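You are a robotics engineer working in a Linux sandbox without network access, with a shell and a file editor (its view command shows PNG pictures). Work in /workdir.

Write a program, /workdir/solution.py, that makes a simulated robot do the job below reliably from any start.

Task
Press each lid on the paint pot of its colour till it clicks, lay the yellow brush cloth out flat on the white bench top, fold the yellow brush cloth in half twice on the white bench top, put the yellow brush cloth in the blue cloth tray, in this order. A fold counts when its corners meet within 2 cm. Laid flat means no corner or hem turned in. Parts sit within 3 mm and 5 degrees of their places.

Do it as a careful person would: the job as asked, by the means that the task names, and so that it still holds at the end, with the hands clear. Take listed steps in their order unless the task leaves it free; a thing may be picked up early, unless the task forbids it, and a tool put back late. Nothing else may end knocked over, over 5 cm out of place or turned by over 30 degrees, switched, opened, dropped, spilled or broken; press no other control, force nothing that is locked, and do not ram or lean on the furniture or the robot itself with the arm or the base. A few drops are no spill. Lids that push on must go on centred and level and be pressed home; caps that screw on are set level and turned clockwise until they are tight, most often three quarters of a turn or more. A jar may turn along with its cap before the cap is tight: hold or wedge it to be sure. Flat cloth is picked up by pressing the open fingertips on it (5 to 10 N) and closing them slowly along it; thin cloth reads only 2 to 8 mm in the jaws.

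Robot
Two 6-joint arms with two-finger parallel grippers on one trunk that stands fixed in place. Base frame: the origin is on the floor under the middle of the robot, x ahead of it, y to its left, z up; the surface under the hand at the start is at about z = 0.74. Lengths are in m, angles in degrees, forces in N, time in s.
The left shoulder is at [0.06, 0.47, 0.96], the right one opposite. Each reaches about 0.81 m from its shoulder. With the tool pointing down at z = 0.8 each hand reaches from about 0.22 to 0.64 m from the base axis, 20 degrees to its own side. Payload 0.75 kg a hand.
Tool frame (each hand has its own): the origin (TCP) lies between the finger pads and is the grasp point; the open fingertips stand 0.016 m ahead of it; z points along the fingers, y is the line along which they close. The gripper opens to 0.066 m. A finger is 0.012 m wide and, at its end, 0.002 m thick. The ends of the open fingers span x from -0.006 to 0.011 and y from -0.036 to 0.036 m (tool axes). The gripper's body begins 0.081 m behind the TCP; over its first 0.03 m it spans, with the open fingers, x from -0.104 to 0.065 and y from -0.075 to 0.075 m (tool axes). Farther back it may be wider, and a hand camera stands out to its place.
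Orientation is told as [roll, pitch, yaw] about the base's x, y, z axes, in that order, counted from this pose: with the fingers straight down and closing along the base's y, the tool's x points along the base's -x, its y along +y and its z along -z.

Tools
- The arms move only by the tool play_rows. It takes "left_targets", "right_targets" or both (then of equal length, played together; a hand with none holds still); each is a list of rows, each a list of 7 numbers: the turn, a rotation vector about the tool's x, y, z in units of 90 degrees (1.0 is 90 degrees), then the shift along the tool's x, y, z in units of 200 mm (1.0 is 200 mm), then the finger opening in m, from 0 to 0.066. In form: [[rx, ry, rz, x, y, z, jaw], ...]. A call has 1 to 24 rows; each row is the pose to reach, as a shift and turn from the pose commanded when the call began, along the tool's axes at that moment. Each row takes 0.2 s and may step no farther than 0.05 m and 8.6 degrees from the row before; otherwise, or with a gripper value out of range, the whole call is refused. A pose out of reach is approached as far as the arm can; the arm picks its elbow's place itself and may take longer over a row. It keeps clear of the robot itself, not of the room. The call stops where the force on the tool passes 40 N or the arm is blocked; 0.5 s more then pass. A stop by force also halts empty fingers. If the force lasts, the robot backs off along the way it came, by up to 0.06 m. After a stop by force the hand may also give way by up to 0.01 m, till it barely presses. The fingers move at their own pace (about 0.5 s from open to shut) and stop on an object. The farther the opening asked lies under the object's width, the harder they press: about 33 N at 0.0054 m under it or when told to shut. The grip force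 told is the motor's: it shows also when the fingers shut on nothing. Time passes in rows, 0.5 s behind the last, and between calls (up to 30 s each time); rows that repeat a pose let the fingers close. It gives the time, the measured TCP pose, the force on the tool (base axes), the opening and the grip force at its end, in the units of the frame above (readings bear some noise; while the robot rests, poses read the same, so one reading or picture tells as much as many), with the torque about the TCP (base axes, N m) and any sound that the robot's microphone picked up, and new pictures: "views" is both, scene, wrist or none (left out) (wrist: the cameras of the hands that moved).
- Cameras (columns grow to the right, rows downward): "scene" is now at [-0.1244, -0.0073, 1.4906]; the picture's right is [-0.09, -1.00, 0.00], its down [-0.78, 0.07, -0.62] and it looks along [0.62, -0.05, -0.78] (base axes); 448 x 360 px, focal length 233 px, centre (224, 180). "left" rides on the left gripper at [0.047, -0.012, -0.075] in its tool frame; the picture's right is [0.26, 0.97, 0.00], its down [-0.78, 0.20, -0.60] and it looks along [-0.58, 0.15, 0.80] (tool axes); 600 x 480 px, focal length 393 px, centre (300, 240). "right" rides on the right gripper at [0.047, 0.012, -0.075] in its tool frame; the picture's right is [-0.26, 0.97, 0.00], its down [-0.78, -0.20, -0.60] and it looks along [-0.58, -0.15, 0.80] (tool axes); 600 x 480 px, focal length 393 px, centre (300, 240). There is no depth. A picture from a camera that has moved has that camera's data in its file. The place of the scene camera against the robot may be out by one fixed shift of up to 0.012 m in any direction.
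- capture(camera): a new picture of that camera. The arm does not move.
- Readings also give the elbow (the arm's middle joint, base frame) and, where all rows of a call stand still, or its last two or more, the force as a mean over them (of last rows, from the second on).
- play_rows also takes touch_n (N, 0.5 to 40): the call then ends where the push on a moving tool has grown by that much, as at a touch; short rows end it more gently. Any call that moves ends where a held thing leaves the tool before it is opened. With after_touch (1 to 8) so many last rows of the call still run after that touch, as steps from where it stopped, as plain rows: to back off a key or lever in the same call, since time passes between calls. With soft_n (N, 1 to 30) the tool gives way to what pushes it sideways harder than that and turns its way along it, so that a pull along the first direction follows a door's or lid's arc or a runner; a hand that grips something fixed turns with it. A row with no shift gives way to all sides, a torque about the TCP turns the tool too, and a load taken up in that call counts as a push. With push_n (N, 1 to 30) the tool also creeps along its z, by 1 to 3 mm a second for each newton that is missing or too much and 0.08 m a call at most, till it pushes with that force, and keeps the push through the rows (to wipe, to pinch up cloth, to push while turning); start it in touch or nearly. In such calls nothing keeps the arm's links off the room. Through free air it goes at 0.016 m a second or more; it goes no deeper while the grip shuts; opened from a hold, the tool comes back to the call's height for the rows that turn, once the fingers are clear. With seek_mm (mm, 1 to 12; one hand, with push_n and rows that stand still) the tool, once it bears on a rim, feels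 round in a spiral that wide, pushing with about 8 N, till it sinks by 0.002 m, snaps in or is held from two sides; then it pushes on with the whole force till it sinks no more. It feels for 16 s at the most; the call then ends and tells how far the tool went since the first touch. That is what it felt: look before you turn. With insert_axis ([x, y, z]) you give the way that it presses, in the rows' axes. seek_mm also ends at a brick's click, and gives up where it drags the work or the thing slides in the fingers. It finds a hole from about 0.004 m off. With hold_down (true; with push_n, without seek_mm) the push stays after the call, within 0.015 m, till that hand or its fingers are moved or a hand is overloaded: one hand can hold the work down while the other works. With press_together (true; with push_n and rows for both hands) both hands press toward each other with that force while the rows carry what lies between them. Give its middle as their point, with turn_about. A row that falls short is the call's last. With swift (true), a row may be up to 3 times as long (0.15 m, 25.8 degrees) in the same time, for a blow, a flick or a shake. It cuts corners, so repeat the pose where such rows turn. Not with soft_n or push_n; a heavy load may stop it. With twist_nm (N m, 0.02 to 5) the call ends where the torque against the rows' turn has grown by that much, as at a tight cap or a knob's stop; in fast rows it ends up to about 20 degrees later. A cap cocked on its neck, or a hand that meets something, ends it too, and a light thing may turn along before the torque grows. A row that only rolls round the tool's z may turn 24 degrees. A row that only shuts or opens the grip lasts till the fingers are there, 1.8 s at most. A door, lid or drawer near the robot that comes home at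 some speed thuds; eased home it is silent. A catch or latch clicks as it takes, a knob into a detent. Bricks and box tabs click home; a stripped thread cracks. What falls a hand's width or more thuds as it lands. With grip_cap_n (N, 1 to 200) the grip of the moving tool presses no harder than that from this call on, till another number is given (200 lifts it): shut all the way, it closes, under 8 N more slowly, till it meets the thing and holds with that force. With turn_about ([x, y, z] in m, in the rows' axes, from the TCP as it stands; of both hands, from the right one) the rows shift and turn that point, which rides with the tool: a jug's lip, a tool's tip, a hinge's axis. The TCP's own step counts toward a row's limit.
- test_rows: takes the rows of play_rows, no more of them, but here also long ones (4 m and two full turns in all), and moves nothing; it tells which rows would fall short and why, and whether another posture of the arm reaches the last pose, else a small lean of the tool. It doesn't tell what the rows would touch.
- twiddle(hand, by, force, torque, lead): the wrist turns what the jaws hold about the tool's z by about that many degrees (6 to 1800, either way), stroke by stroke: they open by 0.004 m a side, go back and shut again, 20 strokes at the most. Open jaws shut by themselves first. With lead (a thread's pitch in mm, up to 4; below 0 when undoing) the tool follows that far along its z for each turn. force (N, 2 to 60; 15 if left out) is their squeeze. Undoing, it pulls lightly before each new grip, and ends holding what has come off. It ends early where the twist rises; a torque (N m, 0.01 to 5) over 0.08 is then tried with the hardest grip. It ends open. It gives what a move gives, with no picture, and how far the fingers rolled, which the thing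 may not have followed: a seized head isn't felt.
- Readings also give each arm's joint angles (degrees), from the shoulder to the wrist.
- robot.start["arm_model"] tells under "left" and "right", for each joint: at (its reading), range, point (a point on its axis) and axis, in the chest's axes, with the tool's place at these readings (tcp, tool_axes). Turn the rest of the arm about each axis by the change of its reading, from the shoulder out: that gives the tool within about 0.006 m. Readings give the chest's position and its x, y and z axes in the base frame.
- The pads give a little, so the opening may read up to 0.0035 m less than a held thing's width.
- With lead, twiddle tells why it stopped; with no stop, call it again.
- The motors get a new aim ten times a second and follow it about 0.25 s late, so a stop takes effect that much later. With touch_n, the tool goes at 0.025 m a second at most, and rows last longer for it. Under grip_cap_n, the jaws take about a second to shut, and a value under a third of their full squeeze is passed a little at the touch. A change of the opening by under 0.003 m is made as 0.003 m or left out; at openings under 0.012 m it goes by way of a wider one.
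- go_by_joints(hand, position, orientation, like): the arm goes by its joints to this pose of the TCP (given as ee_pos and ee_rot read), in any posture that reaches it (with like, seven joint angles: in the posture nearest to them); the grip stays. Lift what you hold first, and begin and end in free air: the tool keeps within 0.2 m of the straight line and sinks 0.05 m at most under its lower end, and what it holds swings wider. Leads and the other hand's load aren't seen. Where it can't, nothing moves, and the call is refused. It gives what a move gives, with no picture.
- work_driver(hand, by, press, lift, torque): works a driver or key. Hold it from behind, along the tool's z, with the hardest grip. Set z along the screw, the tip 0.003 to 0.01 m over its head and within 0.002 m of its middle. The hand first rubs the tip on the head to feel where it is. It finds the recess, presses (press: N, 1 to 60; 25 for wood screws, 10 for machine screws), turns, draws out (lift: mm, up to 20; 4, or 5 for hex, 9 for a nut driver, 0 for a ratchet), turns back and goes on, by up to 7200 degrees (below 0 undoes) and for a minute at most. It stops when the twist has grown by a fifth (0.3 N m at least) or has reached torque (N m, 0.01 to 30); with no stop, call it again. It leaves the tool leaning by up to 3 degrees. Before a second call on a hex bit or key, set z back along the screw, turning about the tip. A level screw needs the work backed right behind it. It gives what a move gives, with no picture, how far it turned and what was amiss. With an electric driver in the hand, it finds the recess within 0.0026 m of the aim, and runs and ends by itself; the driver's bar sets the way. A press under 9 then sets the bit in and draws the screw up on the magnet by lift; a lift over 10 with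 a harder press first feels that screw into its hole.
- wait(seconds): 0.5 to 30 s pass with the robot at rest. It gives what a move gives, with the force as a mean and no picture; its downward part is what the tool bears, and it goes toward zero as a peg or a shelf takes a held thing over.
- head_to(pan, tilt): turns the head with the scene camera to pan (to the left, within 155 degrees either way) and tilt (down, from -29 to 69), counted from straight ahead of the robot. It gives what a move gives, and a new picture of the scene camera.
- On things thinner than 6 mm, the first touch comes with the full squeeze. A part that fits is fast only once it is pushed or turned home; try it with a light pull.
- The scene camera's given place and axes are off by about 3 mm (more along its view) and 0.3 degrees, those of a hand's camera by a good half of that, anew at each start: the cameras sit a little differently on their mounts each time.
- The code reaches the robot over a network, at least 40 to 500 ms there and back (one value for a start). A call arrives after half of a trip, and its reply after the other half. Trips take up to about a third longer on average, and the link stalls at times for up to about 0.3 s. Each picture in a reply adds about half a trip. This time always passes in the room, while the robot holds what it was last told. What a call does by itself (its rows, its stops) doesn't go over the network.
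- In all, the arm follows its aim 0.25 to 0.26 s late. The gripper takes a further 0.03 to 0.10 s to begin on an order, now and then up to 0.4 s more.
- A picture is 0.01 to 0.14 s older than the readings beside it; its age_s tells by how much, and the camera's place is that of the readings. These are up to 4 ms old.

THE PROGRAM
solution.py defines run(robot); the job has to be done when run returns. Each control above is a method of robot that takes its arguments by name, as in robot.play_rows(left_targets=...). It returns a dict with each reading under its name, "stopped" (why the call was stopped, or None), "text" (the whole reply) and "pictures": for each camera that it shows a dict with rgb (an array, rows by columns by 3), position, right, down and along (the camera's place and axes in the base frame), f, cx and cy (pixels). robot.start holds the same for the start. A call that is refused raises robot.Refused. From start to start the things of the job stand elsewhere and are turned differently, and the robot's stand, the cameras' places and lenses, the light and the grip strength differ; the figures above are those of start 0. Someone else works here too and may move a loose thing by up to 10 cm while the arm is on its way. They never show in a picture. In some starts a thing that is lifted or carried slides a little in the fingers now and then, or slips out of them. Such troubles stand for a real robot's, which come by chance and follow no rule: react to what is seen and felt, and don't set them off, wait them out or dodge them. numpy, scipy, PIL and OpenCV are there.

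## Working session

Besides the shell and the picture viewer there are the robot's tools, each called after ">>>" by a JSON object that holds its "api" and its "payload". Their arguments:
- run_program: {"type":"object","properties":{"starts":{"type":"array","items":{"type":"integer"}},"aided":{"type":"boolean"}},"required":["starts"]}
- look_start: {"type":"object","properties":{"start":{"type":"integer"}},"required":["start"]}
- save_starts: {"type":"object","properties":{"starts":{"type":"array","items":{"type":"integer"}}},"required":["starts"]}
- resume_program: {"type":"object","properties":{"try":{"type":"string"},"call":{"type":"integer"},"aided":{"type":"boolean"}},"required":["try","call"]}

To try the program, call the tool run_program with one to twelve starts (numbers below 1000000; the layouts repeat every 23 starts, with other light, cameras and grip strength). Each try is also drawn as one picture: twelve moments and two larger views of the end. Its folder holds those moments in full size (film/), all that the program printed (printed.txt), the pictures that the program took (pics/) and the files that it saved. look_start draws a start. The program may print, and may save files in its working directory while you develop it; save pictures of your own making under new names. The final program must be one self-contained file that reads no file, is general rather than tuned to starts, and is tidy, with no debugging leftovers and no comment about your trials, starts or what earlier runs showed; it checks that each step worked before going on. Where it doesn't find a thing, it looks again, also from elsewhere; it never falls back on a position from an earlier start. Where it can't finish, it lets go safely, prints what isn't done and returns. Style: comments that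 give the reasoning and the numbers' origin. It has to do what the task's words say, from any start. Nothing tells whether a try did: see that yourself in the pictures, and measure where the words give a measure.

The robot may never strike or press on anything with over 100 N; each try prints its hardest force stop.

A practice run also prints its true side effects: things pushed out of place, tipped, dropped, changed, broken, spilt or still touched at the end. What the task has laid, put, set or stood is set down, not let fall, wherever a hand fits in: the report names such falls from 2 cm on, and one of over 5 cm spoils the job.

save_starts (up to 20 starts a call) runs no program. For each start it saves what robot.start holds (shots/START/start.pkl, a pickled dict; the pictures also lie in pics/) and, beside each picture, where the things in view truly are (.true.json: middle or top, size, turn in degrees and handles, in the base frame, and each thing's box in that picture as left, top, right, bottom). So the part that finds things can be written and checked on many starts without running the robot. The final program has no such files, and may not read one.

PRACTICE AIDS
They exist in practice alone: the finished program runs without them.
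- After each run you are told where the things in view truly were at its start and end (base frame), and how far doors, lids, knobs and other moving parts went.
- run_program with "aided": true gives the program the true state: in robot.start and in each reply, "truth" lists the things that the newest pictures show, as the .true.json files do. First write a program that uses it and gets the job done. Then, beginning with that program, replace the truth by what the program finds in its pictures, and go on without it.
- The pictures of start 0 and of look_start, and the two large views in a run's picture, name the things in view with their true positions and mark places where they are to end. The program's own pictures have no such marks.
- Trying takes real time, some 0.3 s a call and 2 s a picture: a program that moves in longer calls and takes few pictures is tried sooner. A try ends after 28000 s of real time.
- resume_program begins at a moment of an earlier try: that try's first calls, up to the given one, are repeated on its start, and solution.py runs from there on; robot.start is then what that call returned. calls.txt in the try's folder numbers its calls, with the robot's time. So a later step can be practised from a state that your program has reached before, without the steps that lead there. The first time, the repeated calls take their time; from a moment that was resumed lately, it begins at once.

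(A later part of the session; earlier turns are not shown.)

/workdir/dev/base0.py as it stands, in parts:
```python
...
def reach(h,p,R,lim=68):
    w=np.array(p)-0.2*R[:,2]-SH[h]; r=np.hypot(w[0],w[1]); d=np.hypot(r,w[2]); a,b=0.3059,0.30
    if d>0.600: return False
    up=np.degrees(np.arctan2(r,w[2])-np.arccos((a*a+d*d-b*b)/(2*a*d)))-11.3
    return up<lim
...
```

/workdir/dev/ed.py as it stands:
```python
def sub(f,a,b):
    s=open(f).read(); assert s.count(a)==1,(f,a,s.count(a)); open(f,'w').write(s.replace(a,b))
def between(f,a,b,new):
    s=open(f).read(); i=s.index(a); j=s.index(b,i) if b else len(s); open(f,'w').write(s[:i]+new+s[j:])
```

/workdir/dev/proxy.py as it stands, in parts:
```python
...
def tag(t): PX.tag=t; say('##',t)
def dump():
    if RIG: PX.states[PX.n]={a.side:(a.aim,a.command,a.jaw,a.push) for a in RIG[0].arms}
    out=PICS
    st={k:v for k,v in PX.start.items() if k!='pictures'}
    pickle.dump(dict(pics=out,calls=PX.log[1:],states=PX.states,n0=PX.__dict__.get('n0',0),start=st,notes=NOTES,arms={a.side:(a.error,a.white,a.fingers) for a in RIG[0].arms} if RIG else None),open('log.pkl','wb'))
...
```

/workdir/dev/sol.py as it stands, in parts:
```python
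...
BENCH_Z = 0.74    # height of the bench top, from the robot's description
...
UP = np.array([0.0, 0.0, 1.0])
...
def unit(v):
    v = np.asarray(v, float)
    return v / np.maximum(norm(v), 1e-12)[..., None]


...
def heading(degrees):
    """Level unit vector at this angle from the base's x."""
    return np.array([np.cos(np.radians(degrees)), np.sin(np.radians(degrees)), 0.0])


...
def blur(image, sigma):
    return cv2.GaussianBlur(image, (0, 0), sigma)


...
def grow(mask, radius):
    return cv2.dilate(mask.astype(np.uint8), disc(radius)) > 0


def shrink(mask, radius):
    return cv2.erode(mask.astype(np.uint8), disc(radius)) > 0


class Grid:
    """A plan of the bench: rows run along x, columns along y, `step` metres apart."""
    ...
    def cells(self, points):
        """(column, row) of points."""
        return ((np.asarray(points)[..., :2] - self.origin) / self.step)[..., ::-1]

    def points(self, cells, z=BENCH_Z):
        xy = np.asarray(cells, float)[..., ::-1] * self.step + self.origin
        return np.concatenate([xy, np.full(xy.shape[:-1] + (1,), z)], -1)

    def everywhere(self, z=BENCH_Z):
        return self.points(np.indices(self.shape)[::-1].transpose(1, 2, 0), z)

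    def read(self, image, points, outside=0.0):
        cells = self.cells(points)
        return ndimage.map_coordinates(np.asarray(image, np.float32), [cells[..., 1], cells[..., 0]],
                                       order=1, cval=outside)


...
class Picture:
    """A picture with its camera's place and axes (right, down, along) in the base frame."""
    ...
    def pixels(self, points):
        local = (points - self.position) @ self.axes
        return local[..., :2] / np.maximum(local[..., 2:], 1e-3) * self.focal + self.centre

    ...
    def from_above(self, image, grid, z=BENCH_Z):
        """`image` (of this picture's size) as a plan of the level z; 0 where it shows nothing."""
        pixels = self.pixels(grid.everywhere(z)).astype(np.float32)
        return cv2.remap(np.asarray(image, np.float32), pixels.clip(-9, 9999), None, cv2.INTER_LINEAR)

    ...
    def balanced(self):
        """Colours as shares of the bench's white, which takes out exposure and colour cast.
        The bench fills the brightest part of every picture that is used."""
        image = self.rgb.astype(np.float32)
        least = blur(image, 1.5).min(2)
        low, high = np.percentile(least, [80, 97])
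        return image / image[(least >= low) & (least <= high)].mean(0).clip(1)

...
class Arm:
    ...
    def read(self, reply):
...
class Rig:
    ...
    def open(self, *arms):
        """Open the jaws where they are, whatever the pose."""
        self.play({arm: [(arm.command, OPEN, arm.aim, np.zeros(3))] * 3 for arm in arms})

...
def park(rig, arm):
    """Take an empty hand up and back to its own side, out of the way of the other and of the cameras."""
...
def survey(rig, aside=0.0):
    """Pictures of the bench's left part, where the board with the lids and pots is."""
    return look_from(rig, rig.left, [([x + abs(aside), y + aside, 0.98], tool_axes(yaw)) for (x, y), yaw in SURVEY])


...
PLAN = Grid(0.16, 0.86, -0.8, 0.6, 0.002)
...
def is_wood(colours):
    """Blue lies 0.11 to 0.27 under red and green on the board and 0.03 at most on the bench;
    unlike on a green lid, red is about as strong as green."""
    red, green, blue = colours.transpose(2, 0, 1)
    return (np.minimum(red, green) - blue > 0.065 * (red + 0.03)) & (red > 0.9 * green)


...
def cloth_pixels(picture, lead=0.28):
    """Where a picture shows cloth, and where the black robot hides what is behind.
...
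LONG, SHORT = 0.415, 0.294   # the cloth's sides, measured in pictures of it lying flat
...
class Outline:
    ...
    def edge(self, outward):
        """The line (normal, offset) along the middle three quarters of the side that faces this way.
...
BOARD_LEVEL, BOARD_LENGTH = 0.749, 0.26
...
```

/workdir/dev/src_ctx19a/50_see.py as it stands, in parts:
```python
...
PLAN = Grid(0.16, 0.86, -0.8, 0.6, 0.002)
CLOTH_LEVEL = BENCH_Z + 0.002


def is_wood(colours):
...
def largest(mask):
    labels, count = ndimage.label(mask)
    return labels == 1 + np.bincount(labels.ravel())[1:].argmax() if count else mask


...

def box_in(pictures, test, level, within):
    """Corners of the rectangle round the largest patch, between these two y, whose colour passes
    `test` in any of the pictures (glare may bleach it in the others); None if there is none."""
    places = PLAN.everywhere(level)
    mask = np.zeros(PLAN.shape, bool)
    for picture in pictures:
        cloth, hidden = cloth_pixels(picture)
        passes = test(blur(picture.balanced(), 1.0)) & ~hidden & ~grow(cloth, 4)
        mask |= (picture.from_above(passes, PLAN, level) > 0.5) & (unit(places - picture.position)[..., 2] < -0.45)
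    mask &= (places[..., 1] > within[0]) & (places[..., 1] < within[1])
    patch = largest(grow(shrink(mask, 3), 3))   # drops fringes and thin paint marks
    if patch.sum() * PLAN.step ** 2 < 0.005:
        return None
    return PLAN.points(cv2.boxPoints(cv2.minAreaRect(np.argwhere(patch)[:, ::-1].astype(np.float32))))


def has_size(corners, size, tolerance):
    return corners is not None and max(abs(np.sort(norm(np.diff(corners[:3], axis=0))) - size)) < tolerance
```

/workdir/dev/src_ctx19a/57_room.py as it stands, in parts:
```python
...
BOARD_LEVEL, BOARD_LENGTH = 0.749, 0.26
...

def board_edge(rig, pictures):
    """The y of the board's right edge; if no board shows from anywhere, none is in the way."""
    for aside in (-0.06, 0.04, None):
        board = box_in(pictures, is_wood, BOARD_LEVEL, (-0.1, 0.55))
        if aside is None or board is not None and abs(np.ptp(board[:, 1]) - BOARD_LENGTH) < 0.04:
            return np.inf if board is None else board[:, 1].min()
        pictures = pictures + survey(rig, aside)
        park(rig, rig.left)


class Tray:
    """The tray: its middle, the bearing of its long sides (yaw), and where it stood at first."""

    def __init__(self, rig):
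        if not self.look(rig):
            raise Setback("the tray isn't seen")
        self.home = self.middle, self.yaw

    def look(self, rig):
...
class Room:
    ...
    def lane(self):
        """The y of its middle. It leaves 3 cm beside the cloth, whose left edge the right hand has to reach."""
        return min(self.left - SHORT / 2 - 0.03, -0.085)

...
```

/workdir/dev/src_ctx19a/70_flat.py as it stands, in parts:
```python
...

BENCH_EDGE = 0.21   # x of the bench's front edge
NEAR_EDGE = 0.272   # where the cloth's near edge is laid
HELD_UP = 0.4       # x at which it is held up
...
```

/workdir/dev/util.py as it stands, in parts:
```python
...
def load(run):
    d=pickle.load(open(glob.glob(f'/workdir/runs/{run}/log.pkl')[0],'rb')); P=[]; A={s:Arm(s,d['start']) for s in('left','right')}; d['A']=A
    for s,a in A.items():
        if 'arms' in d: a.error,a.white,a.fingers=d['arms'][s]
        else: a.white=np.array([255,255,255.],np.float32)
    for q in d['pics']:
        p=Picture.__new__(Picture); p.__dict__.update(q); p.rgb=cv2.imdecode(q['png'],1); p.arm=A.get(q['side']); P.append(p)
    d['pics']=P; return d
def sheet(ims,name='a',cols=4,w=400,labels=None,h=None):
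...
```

```bash
cd /workdir && grep -E "board_edge" runs/059_start*/log.txt | cut -c1-100; grep -vE "TAIL|>>" runs/059_start67/log.txt | sed -n '/close_pots/,$p' | cut -c1-150 | sed 's/ \+/ /g' | head -70
```

```text
runs/059_start46/log.txt:[204 326/485] board_edge -> 0.09717
runs/059_start49/log.txt:[201 329/494] board_edge -> 0.06946
runs/059_start50/log.txt:[229 361/527] board_edge -> 0.09254
runs/059_start53/log.txt:[204 322/489] board_edge -> 0.1038
runs/059_start54/log.txt:[209 330/483] board_edge -> 0.1039
runs/059_start56/log.txt:[208 330/505] board_edge -> 0.09108
runs/059_start59/log.txt:[249 435/590] board_edge -> -0.1
runs/059_start63/log.txt:[205 324/482] board_edge -> 0.09972
runs/059_start64/log.txt:[208 395/554] board_edge -> 0.0914
runs/059_start65/log.txt:[209 353/496] board_edge -> 0.1052
runs/059_start66/log.txt:[195 385/543] board_edge -> 0.165
runs/059_start67/log.txt:[274 484/661] board_edge -> 0.046
[236 432/604] close_pots -> None
[274 484/661] board_edge -> 0.046
[299 528/711] TRAY True [ 0.4569 -0.4474] yaw 20 2 true [0.454, -0.452] 20 open 0.21 d [118. 125. 200. 28. 226. 98.] top 0.804
[299 528/711] SLIDE from [ 0.4569 -0.4474] 20 to [ 0.43 -0.5331] 40
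[315 562/749] TRAY True [ 0.4333 -0.5278] yaw 39 2 true [0.429, -0.532] 39 open 0.21 d [118. 125. 200. 28. 226. 98.] top 0.804
[322 570/760] OUT find_cloth: share 0.18 [177. 136.] yaw 18 gaps 9 14 11 21 open 0.21 d [118. 125. 200. 28. 226. 98.] top 0.804
[328 596/832] PINCH pick_up [2.6]
[396 764/1317] lay_flaps -> ([ 0.442 -0.1 0.74 ] [0.8496 0.5274 0. ])
[406 793/1387] PINCH hold_short_side [2.2]
[465 936/1791] lay_flaps -> ([ 0.398 -0.044 0.74 ] [ 0.9771 -0.213 0. ])
[476 967/1900] PINCH hold_short_side [3]
[556 1162/2453] SETBACK an arm couldn't follow its path play<move<jolt<hold_diagonal<hold_open
[598 1265/2713] lay_flaps -> ([ 0.464 -0.068 0.74 ] [0.9368 0.3499 0. ])
[610 1296/2784] PINCH hold_short_side [3.3]
[654 1400/3036] SETBACK an arm couldn't follow its path play<move<jolt<hold_diagonal<hold_open
[674 1446/3139] lay_flaps -> ([ 0.42 -0.045 0.74 ] [ 0.9991 -0.0415 0. ])
[684 1474/3205] PINCH hold_short_side [2.2]
[692 1491/3252] LAY w [2.6, 2.2]
[706 1519/3304] OUT spread:lay_out share 0.86 [382. 284.] yaw 4 gaps 39 1 16 51 open 0.88 d [398. 261. 303. 235. 498. 335.] top 0.765
[724 1561/3349] OUT straighten:draw_back share 0.90 [393. 297.] yaw -7 gaps 9 3 28 32 open 0.92 d [390. 286. 307. 240. 504. 342.] top 0.754
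[729 1573/3365] SETBACK stopped in row 3 (left hand): the force on the tool passed its limit at 40 N (the readings are from after the stop); the comma
[730 1578/3373] PINCH take_near_end [0, 0]
[730 1578/3373] SETBACK the cloth isn't in the fingers still_held<take_near_end<spread<do_cloth<_run_code
[742 1595/3391] TRAY True [ 0.433 -0.5278] yaw 39 2 true [0.429, -0.532] 39 open 0.92 d [390. 287. 306. 240. 504. 342.] top 0.754
[749 1604/3400] OUT find_cloth:put_down share 0.90 [390. 295.] yaw -7 gaps 9 3 20 33 open 0.92 d [390. 287. 306. 240. 504. 342.] top 0.754
[756 1624/3429] PINCH pick_up [2.6]
[779 1681/3565] lay_flaps -> ([ 0.46 -0.098 0.74 ] [0.7001 0.7141 0. ])
[792 1717/3656] PINCH hold_short_side [2.6]
[838 1832/4008] TIME UP
[838 1832/4008] end, MB 292
```

```bash
cd /workdir/dev && cat > y1.py <<'E'
from util import *
d=load('059_start59'); P=d['pics']
print([(p.n,p.side[0],p.tag) for p in P if p.n<45 or p.tag=='board_edge'])
E
python3 y1.py; grep -n "def survey" -A14 ../src/30_round.py
```

```text
[(5, 'l', 'calibrate'), (8, 'l', 'calibrate'), (11, 'l', 'calibrate'), (14, 'l', 'calibrate'), (17, 'l', 'calibrate'), (20, 'l', 'calibrate'), (23, 'l', 'calibrate'), (26, 'l', 'calibrate'), (30, 'r', 'calibrate'), (33, 'r', 'calibrate'), (36, 'r', 'calibrate'), (39, 'r', 'calibrate'), (42, 'r', 'calibrate'), (214, 'l', 'board_edge'), (217, 'l', 'board_edge'), (220, 'l', 'board_edge'), (223, 'l', 'board_edge'), (226, 'l', 'board_edge'), (229, 'l', 'board_edge'), (233, 'l', 'board_edge'), (236, 'l', 'board_edge'), (239, 'l', 'board_edge'), (242, 'l', 'board_edge'), (245, 'l', 'board_edge'), (248, 'l', 'board_edge')]
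155:def survey(rig, aside=0.0):
156-    """Pictures of the bench's left part, where the board with the lids and pots is."""
157-    return look_from(rig, rig.left, [([x + abs(aside), y + aside, 0.98], tool_axes(yaw)) for (x, y), yaw in SURVEY])
158-
159-
160-def lids_and_pots(pictures):
161-    """All lids and open pots that show: ({colour: lid}, {colour: pot})."""
162-    level = (LID_LEVEL + RIM_LEVEL - POT[2]) / 2
163-    rays = [unit(LID_GRID.everywhere(level) - picture.position) for picture in pictures]
164-    seen = np.array([(picture.from_above(1 - picture.hidden(), LID_GRID, level) > 0.99) & (ray[..., 2] < -0.55)
165-                     for picture, ray in zip(pictures, rays)])[..., None]
166-    scores = [colour_scores(picture.from_above(picture.balanced(), LID_GRID, level)) for picture in pictures]
167-    shares = (scores * seen).sum(0) / (seen.sum(0) + 0.3)
168-    lids, pots = {}, {}
169-    for index, colour in enumerate(COLOURS):
```

```bash
cd /workdir/dev && cat > y1.py <<'E'
from util import *
ims=[];lab=[]
for r in ('59','67'):
    d=load('059_start'+r); P=[p for p in d['pics'] if p.side=='left' and p.tag=='' and p.n<80][:6]; print([p.n for p in P])
    places=PLAN.everywhere(BOARD_LEVEL); cnt=np.zeros(PLAN.shape); seen=cnt.copy()
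    for p in P:
        cloth,hidden=cloth_pixels(p); w=is_wood(blur(p.balanced(),1.0))&~hidden&~grow(cloth,4)
        steep=unit(places-p.position)[...,2]<-.45
        cnt+=(p.from_above(w,PLAN,BOARD_LEVEL)>.5)&steep
        im=p.rgb.copy().astype(float); im[w]*=[1,.5,1]; ims.append(im); lab.append(r+' %d'%p.n)
    ims.append(np.dstack([cnt*50]*3)[::-1,::-1][:,50:450]); lab.append('cnt'); ims.append(ims[-1]*0); lab.append('')
sheet(ims,'a',4,400,lab,320)
E
python3 y1.py; grep -E "HUNG|TAIL|lay_flaps" ../runs/059_start67/log.txt | cut -c1-120 | sed 's/ \+/ /g'
```

```text
[55, 58, 61, 64, 67, 70]
[55, 58, 61, 64, 67, 70]
[346 641/982] TAIL left 0 0.377 w 2.2 2.2
[368 694/1107] TAIL right 0 0.383 w 2.2 1.9
[390 747/1267] TAIL left 0 0.435 w 1.9 1.9
[396 764/1317] lay_flaps -> ([ 0.442 -0.1 0.74 ] [0.8496 0.5274 0. ])
[437 865/1587] TAIL left 0 0.412 w 2.2 1.9
[459 918/1733] TAIL right 0 0.441 w 1.9 2.2
[465 936/1791] lay_flaps -> ([ 0.398 -0.044 0.74 ] [ 0.9771 -0.213 0. ])
[504 1033/2087] TAIL left 0 0.351 w 3.3 1.9
[526 1087/2254] TAIL right 0 0.374 w 1.9 1.9
[548 1139/2390] TAIL left 0 0.399 w 1.9 1.9
[570 1194/2527] TAIL right 0 0.409 w 1.9 1.9
[592 1247/2666] TAIL left 0 0.453 w 1.9 2.2
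[598 1265/2713] lay_flaps -> ([ 0.464 -0.068 0.74 ] [0.9368 0.3499 0. ])
[646 1376/2981] TAIL left 0 0.285 w 3.0 2.6
[668 1428/3089] TAIL right 0 0.424 w 2.6 1.1
[674 1446/3139] lay_flaps -> ([ 0.42 -0.045 0.74 ] [ 0.9991 -0.0415 0. ])
[773 1663/3513] TAIL left 0 0.472 w 2.6 2.2
[779 1681/3565] lay_flaps -> ([ 0.46 -0.098 0.74 ] [0.7001 0.7141 0. ])
[824 1794/3902] TAIL left 0 0.347 w 2.6 1.9
```

View /workdir/dev/a.png

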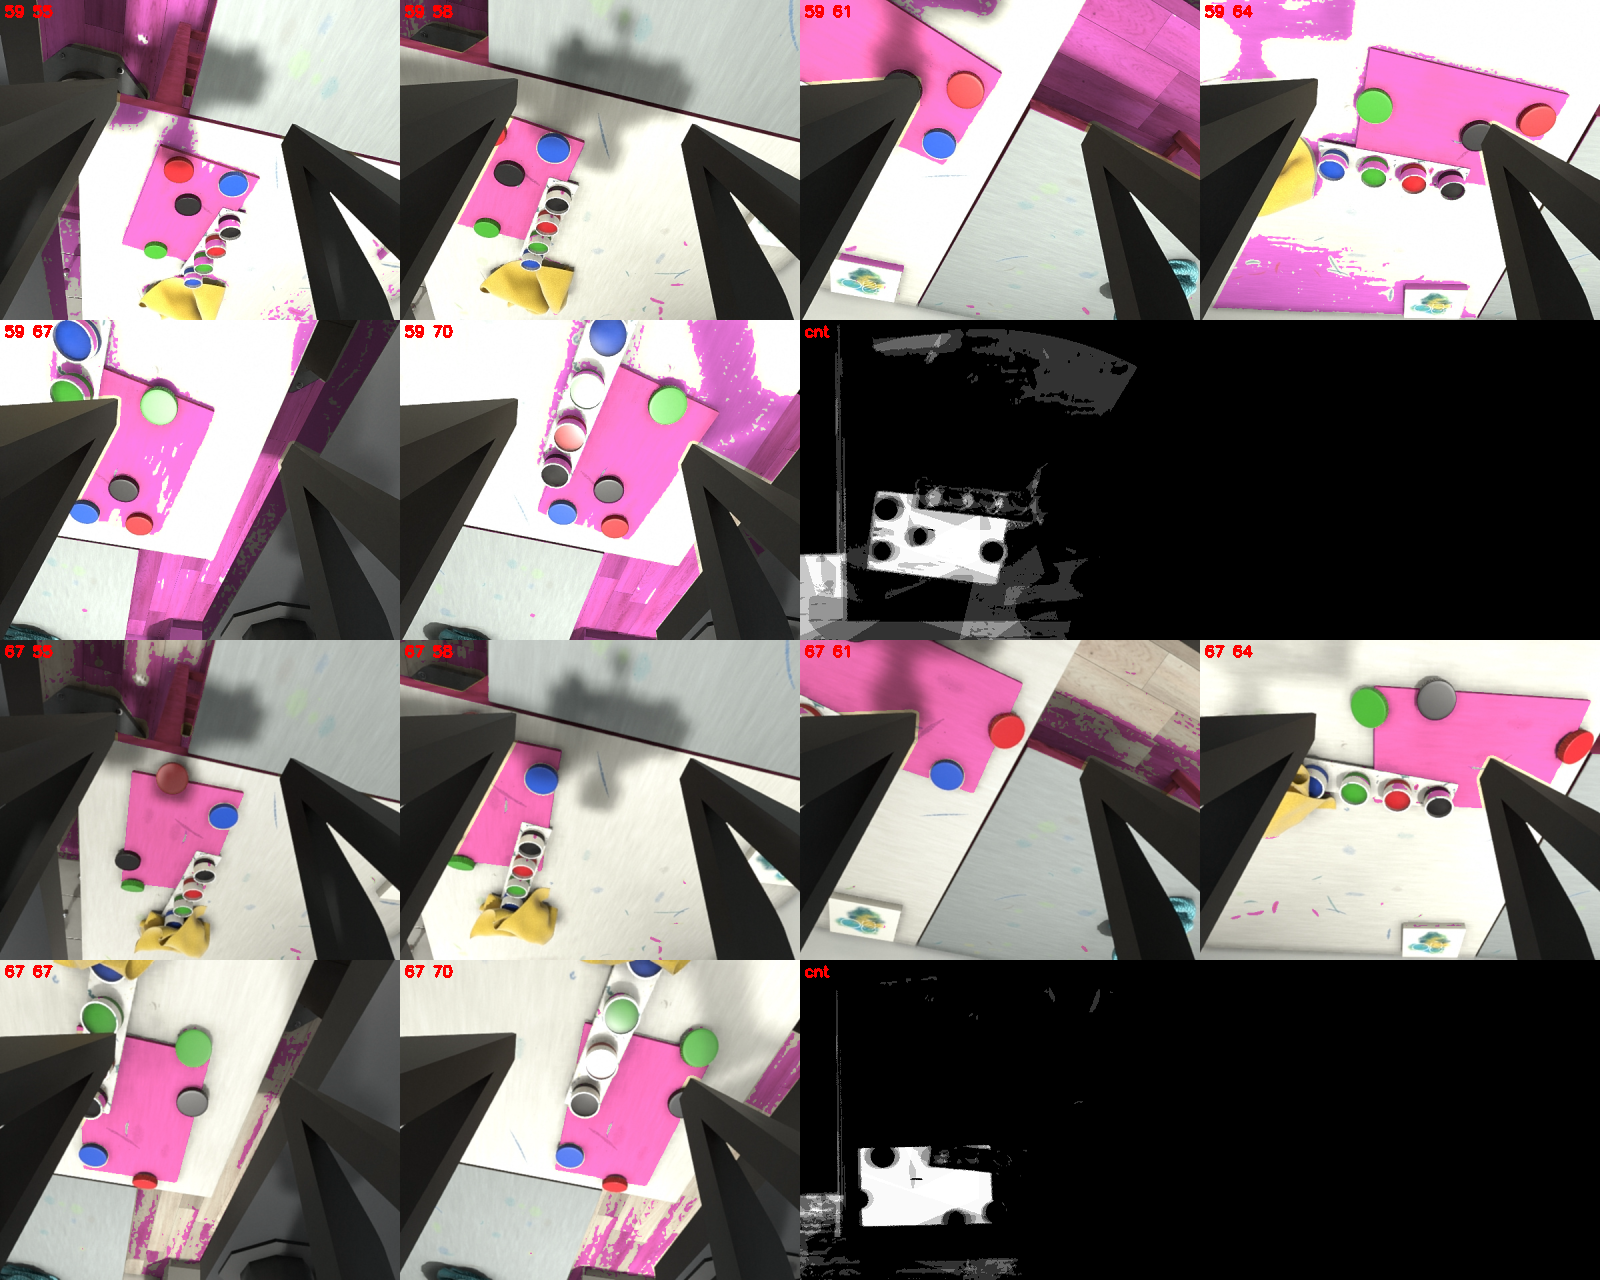

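```bash
cd /workdir && python3 - <<'E'
import sys; sys.path.insert(0,'dev')
from ed import *
between('src/50_see.py','def box_in','def has_size','''def box_in(pictures, test, level, within, quorum=0.0):
    """Corners of the rectangle round the largest patch, between these two y, whose colour passes `test`
    in more than this share of the pictures that see it; None if there is none."""
    places = PLAN.everywhere(level)
    votes, voters = np.zeros((2, *PLAN.shape))
    for picture in pictures:
        cloth, hidden = cloth_pixels(picture)
        free, steep = ~hidden & ~grow(cloth, 4), unit(places - picture.position)[..., 2] < -0.45
        votes += (picture.from_above(test(blur(picture.balanced(), 1.0)) & free, PLAN, level) > 0.5) & steep
        voters += (picture.from_above(free, PLAN, level) > 0.5) & steep
    mask = (votes > quorum * (voters + 1)) & (places[..., 1] > within[0]) & (places[..., 1] < within[1])
    patch = largest(grow(shrink(mask & (places[..., 0] > BENCH_EDGE), 3), 3))   # drops fringes and thin paint marks
    if patch.sum() * PLAN.step ** 2 < 0.005:
        return None
    return PLAN.points(cv2.boxPoints(cv2.minAreaRect(np.argwhere(patch)[:, ::-1].astype(np.float32))))


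''')
sub('src/70_flat.py',"BENCH_EDGE = 0.21   # x of the bench's front edge\n","")
sub('src/50_see.py',"CLOTH_LEVEL = BENCH_Z + 0.002\n","CLOTH_LEVEL = BENCH_Z + 0.002\nBENCH_EDGE = 0.21   # x of the bench's front edge\n")
between('src/57_room.py','def board_edge','class Tray','''def board_edge(rig, pictures):
    """The y of the board's right edge. Glare may bleach the wood in one picture, and a warm shadow pass for
    it in another, so the majority decides. If no board shows from anywhere, none is in the way."""
    for aside in (-0.06, 0.04, None):
        board = box_in(pictures, is_wood, BOARD_LEVEL, (-0.1, 0.55), 0.5)
        if board is not None and abs(np.ptp(board[:, 1]) - BOARD_LENGTH) < 0.04:
            return board[:, 1].min()
        if aside is None:
            return np.inf if board is None else board[:, 1].mean() - BOARD_LENGTH / 2
        pictures = pictures + survey(rig, aside)
        park(rig, rig.left)


''')
sub('src/57_room.py','''        """The y of its middle. It leaves 3 cm beside the cloth, whose left edge the right hand has to reach."""
        return min(self.left - SHORT / 2 - 0.03, -0.085)''','''        """The y of its middle. It leaves 3 cm beside the cloth, as long as each hand can reach the other's side."""
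        return float(np.clip(self.left - SHORT / 2 - 0.03, -0.135, -0.085))''')
E
./build.sh final; cd dev; cat > y2.py <<'E'
from util import *
import os,sys
for f in sorted(glob.glob('/workdir/runs/059_start*')+glob.glob('/workdir/runs/047_start*')):
    d=load(os.path.basename(f)); L=[p for p in d['pics'] if p.side=='left' and p.tag=='' and p.n>50]
    if not L or 'paint pot board' not in L[0].truth: continue
    G=[L[:6]]+([L[6:12]] if len(L)>11 and L[11].n-L[6].n==15 else []); t=L[0].truth['paint pot board']
    c=np.array(t['centre']); true=min((c+i*heading(t['yaw'])*t['size'][0]/2+j*heading(t['yaw']+90)*t['size'][1]/2)[1] for i in(1,-1) for j in (1,-1))
    out=[]
    for P in G:
        b=box_in(P,is_wood,BOARD_LEVEL,(-.1,.55),.5); out.append('%+.0f len %.0f'%((b[:,1].min()-true)*1000,np.ptp(b[:,1])*1000) if b is not None else None)
    print(f[-11:],*out,end='; ')
d=load('059_start67'); P=[p for p in d['pics'] if p.side=='scene' and p.n>380 and not p.tag.startswith(('spread','straight','tray','find'))]
lab=[]
for p in P:
    ys,zs=np.meshgrid(-.131+np.arange(-.25,.25,.002),np.arange(.92,1.1,.01)); px=p.pixels(np.dstack([np.full_like(ys,HELD_UP),ys,zs])).astype(np.float32)
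    w=cv2.remap(largest(cloth_pixels(p)[0]).astype(np.float32),px,None,cv2.INTER_LINEAR).sum(1)*2; lab.append('%d %.0f %.0f'%(p.n,w.min(),np.median(w)))
sheet([p.rgb[70:330,110:400] for p in P],'a',6,280,lab)
E
python3 y2.py
```

```text
unused: ['run']
long lines: []
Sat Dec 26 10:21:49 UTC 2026
047_start20 -2 len 267; 047_start21 +2 len 263 +2 len 264; /047_start3 -1 len 275 -5 len 282; /047_start4 -2 len 269; /047_start8 +1 len 270; 059_start46 -2 len 277; 059_start49 -1 len 273; 059_start50 -1 len 267; 059_start53 -1 len 265; 059_start54 +4 len 268; 059_start56 +2 len 273; 059_start59 +1 len 284; 059_start63 -4 len 268; 059_start64 -3 len 270; 059_start65 +3 len 275; 059_start66 -1 len 266; 059_start67 +1 len 263 +1 len 264; 
```

View /workdir/dev/a.png

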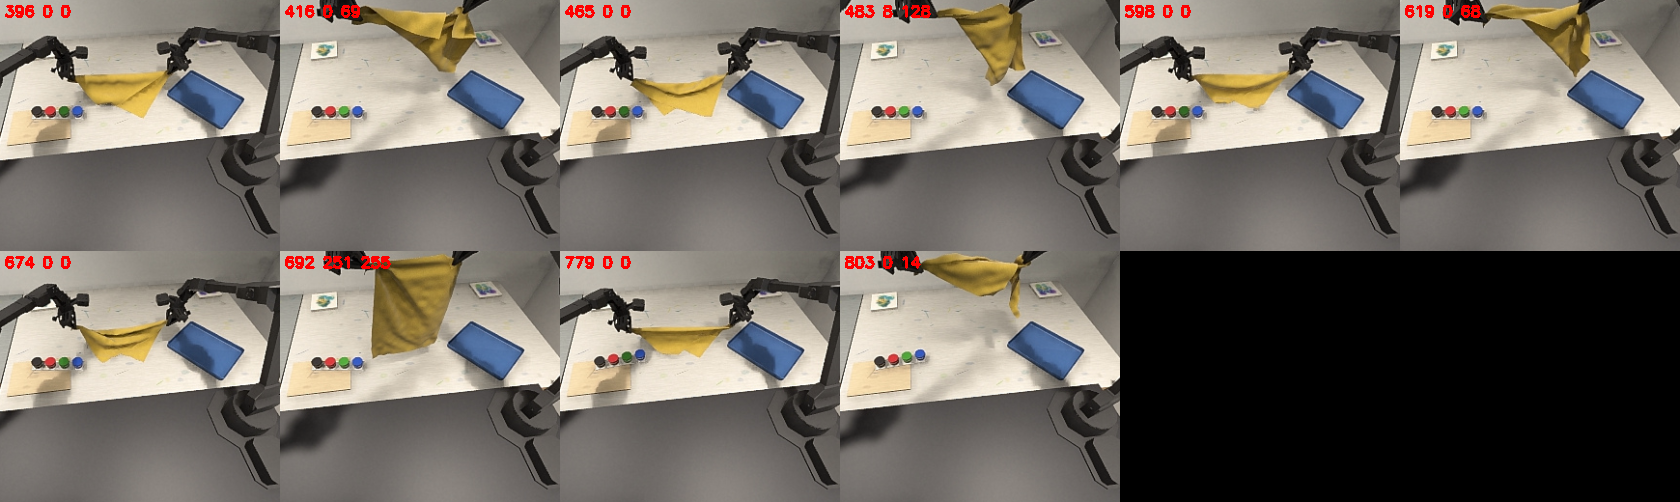

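```bash
cd /workdir/dev && cat > y3.py <<'E'
from util import *
import os
rows=[]
for f in sorted(glob.glob('/workdir/runs/05[389]_start*/log.txt')+glob.glob('/workdir/runs/047_start*/log.txt')):
    L=open(f).read().split('\n'); run=f.split('/')[-2]
    for i,l in enumerate(L):
        m=re.match(r'\[(\d+) .*lay_flaps -> \(\[(.*?)\] \[(.*?)\]',l)
        if not m: continue
        tip=np.array(m[2].split(),float); length=[float(x.split()[5]) for x in L[:i] if ' TAIL ' in x][-1]
        nxt=next((re.search('LAY|TAIL|SETBACK|TIME UP',x)[0] for x in L[i+1:] if re.search('LAY|TAIL|SETBACK (?!an arm)|TIME UP',x)),'')
        share=next((re.search(r'share (\S+)',x)[1] for x in L[i+1:] if ' OUT ' in x),'') if nxt=='LAY' else ''
        rows.append((tip[0],tip[1],length,nxt,share,run,int(m[1])))
rows.sort(); pickle.dump(rows,open('flaps.pkl','wb'))
print(' '.join('%.0f/%.0f:%s'%(r[0]*1000,r[2]*1000,r[4] or r[3][:2]) for r in rows))
E
python3 y3.py
```

```text
324/448:0.92 346/422:0.90 348/410:TA 348/436:0.91 350/443:0.95 350/416:TA 352/452:0.81 352/446:0.95 356/433:0.93 358/431:0.90 360/417:TA 362/452:0.91 362/445:0.88 364/430:0.94 364/429:0.95 364/423:SE 364/437:TA 366/451:0.91 366/454:TA 368/475:0.93 368/450:0.95 368/430:0.96 368/505:0.92 370/426:TA 370/427:TA 370/437:SE 370/414:SE 370/424:0.94 372/456:TA 372/440:0.89 374/443:0.28 374/436:TA 374/414:0.94 374/453:0.92 376/325:0.93 376/422:0.87 376/397:0.77 378/437:TA 378/455:SE 378/450:0.91 378/421:TI 380/417:0.93 380/418:TA 380/424:TA 380/441:TA 382/444:TA 382/422:0.86 384/431:0.96 384/444:0.94 386/434:0.92 388/441:TA 388/445:0.93 388/475:0.95 390/457:0.90 390/419:0.89 390/479:SE 390/437:0.90 390/456:TA 392/494:0.26 392/425:0.88 392/442:SE 392/426:0.91 394/421:0.91 394/417:TA 394/414:TA 396/446:0.89 396/448:0.96 398/450:0.22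 398/441:TA 398/413:0.88 398/432:TA 398/413:TA 398/411:TA 400/424:TA 400/460:0.94 400/414:0.88 400/425:TA 400/445:0.93 400/430:TA 402/438:0.87 402/450:SE 402/454:TI 402/431:0.92 402/391:0.94 404/447:TA 404/431:0.92 406/444:0.96 406/445:TA 406/441:TI 406/417:0.92 406/423:TA 406/448:0.87 408/443:0.88 408/443:TA 408/471:0.90 410/469:TA 410/460:TI 410/437:TI 412/443:TI 412/432:0.93 412/432:0.91 414/416:TA 414/446:0.88 416/455:0.93 416/442:TA 416/411:0.91 416/444:0.85 418/432:TA 418/417:0.92 418/433:0.93 418/470:TA 418/457:0.93 418/411:0.95 420/449:TA 420/424:0.86 420/439:0.88 420/432:0.90 420/428:0.88 422/357:TI 422/425:LA 422/442:0.91 426/414:TA 426/453:TA 428/421:TA 428/436:TA 428/444:TA 434/464:TA 438/389:TA 438/442:TI 442/435:TA 442/455:TA 456/415:TA 458/441:0.90 460/472:TA 464/453:TA
```

```bash
cd /workdir/dev && cat > y4.py <<'E'
from util import *
rows=[r for r in pickle.load(open('flaps.pkl','rb')) if r[5][:3] in('058','059','053') and r[3] in('LAY','TAIL')]
out=[]
for run in sorted({r[5] for r in rows}):
    d=pickle.load(open(f'/workdir/runs/{run}/log.pkl','rb'))
    for r in rows:
        if r[5]!=run: continue
        k=next(i for i,q in enumerate(d['pics']) if q['n']==r[6]); out.append((r,d['pics'][k],[q for q in d['pics'][k+1:k+6]],d['arms'],{a:b for a,b in d['start'].items() if a not in('pictures','text','truth')}))
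pickle.dump(out,open('flap_pics.pkl','wb'))
E
python3 y4.py; cat > y5.py <<'E'
from util import *
import sys
S=pickle.load(open('flap_pics.pkl','rb'))
def pic(q):
    p=Picture.__new__(Picture); p.__dict__.update(q); p.rgb=cv2.imdecode(q['png'],1); p.arm=None; return p
G=Grid(.3,.66,-.4,.2,.002)
if __name__=='__main__':
  ims=[];lab=[]
  for want in('TAIL','LAY'):
    T=[s for s in S if s[0][3]==want and s[0][0]<.425]; print(want,len(T))
    for r,q,nxt,arms,st in T[:21 if want=='TAIL' else 14]:
        p=pic(q); im=np.dstack([p.from_above(p.rgb[...,k],G,.742) for k in range(3)]); u,v=G.cells(np.array([r[0],r[1],0])).astype(int); cv2.circle(im,(int(u),int(v)),3,(255,0,0),-1)
        h=next((pic(x) for x in nxt if x['side']=='scene'),p)
        ims.append(np.vstack([im[::-1,::-1],cv2.resize(h.rgb[40:190,120:370],(300,180))])); lab.append('%s %s %.0f'%(want[0],r[5][1:3]+r[5][9:],r[2]*1000))
  sheet(ims,'a',7,270,lab)
E
python3 y5.py
```

```text
TAIL 6
LAY 61
```

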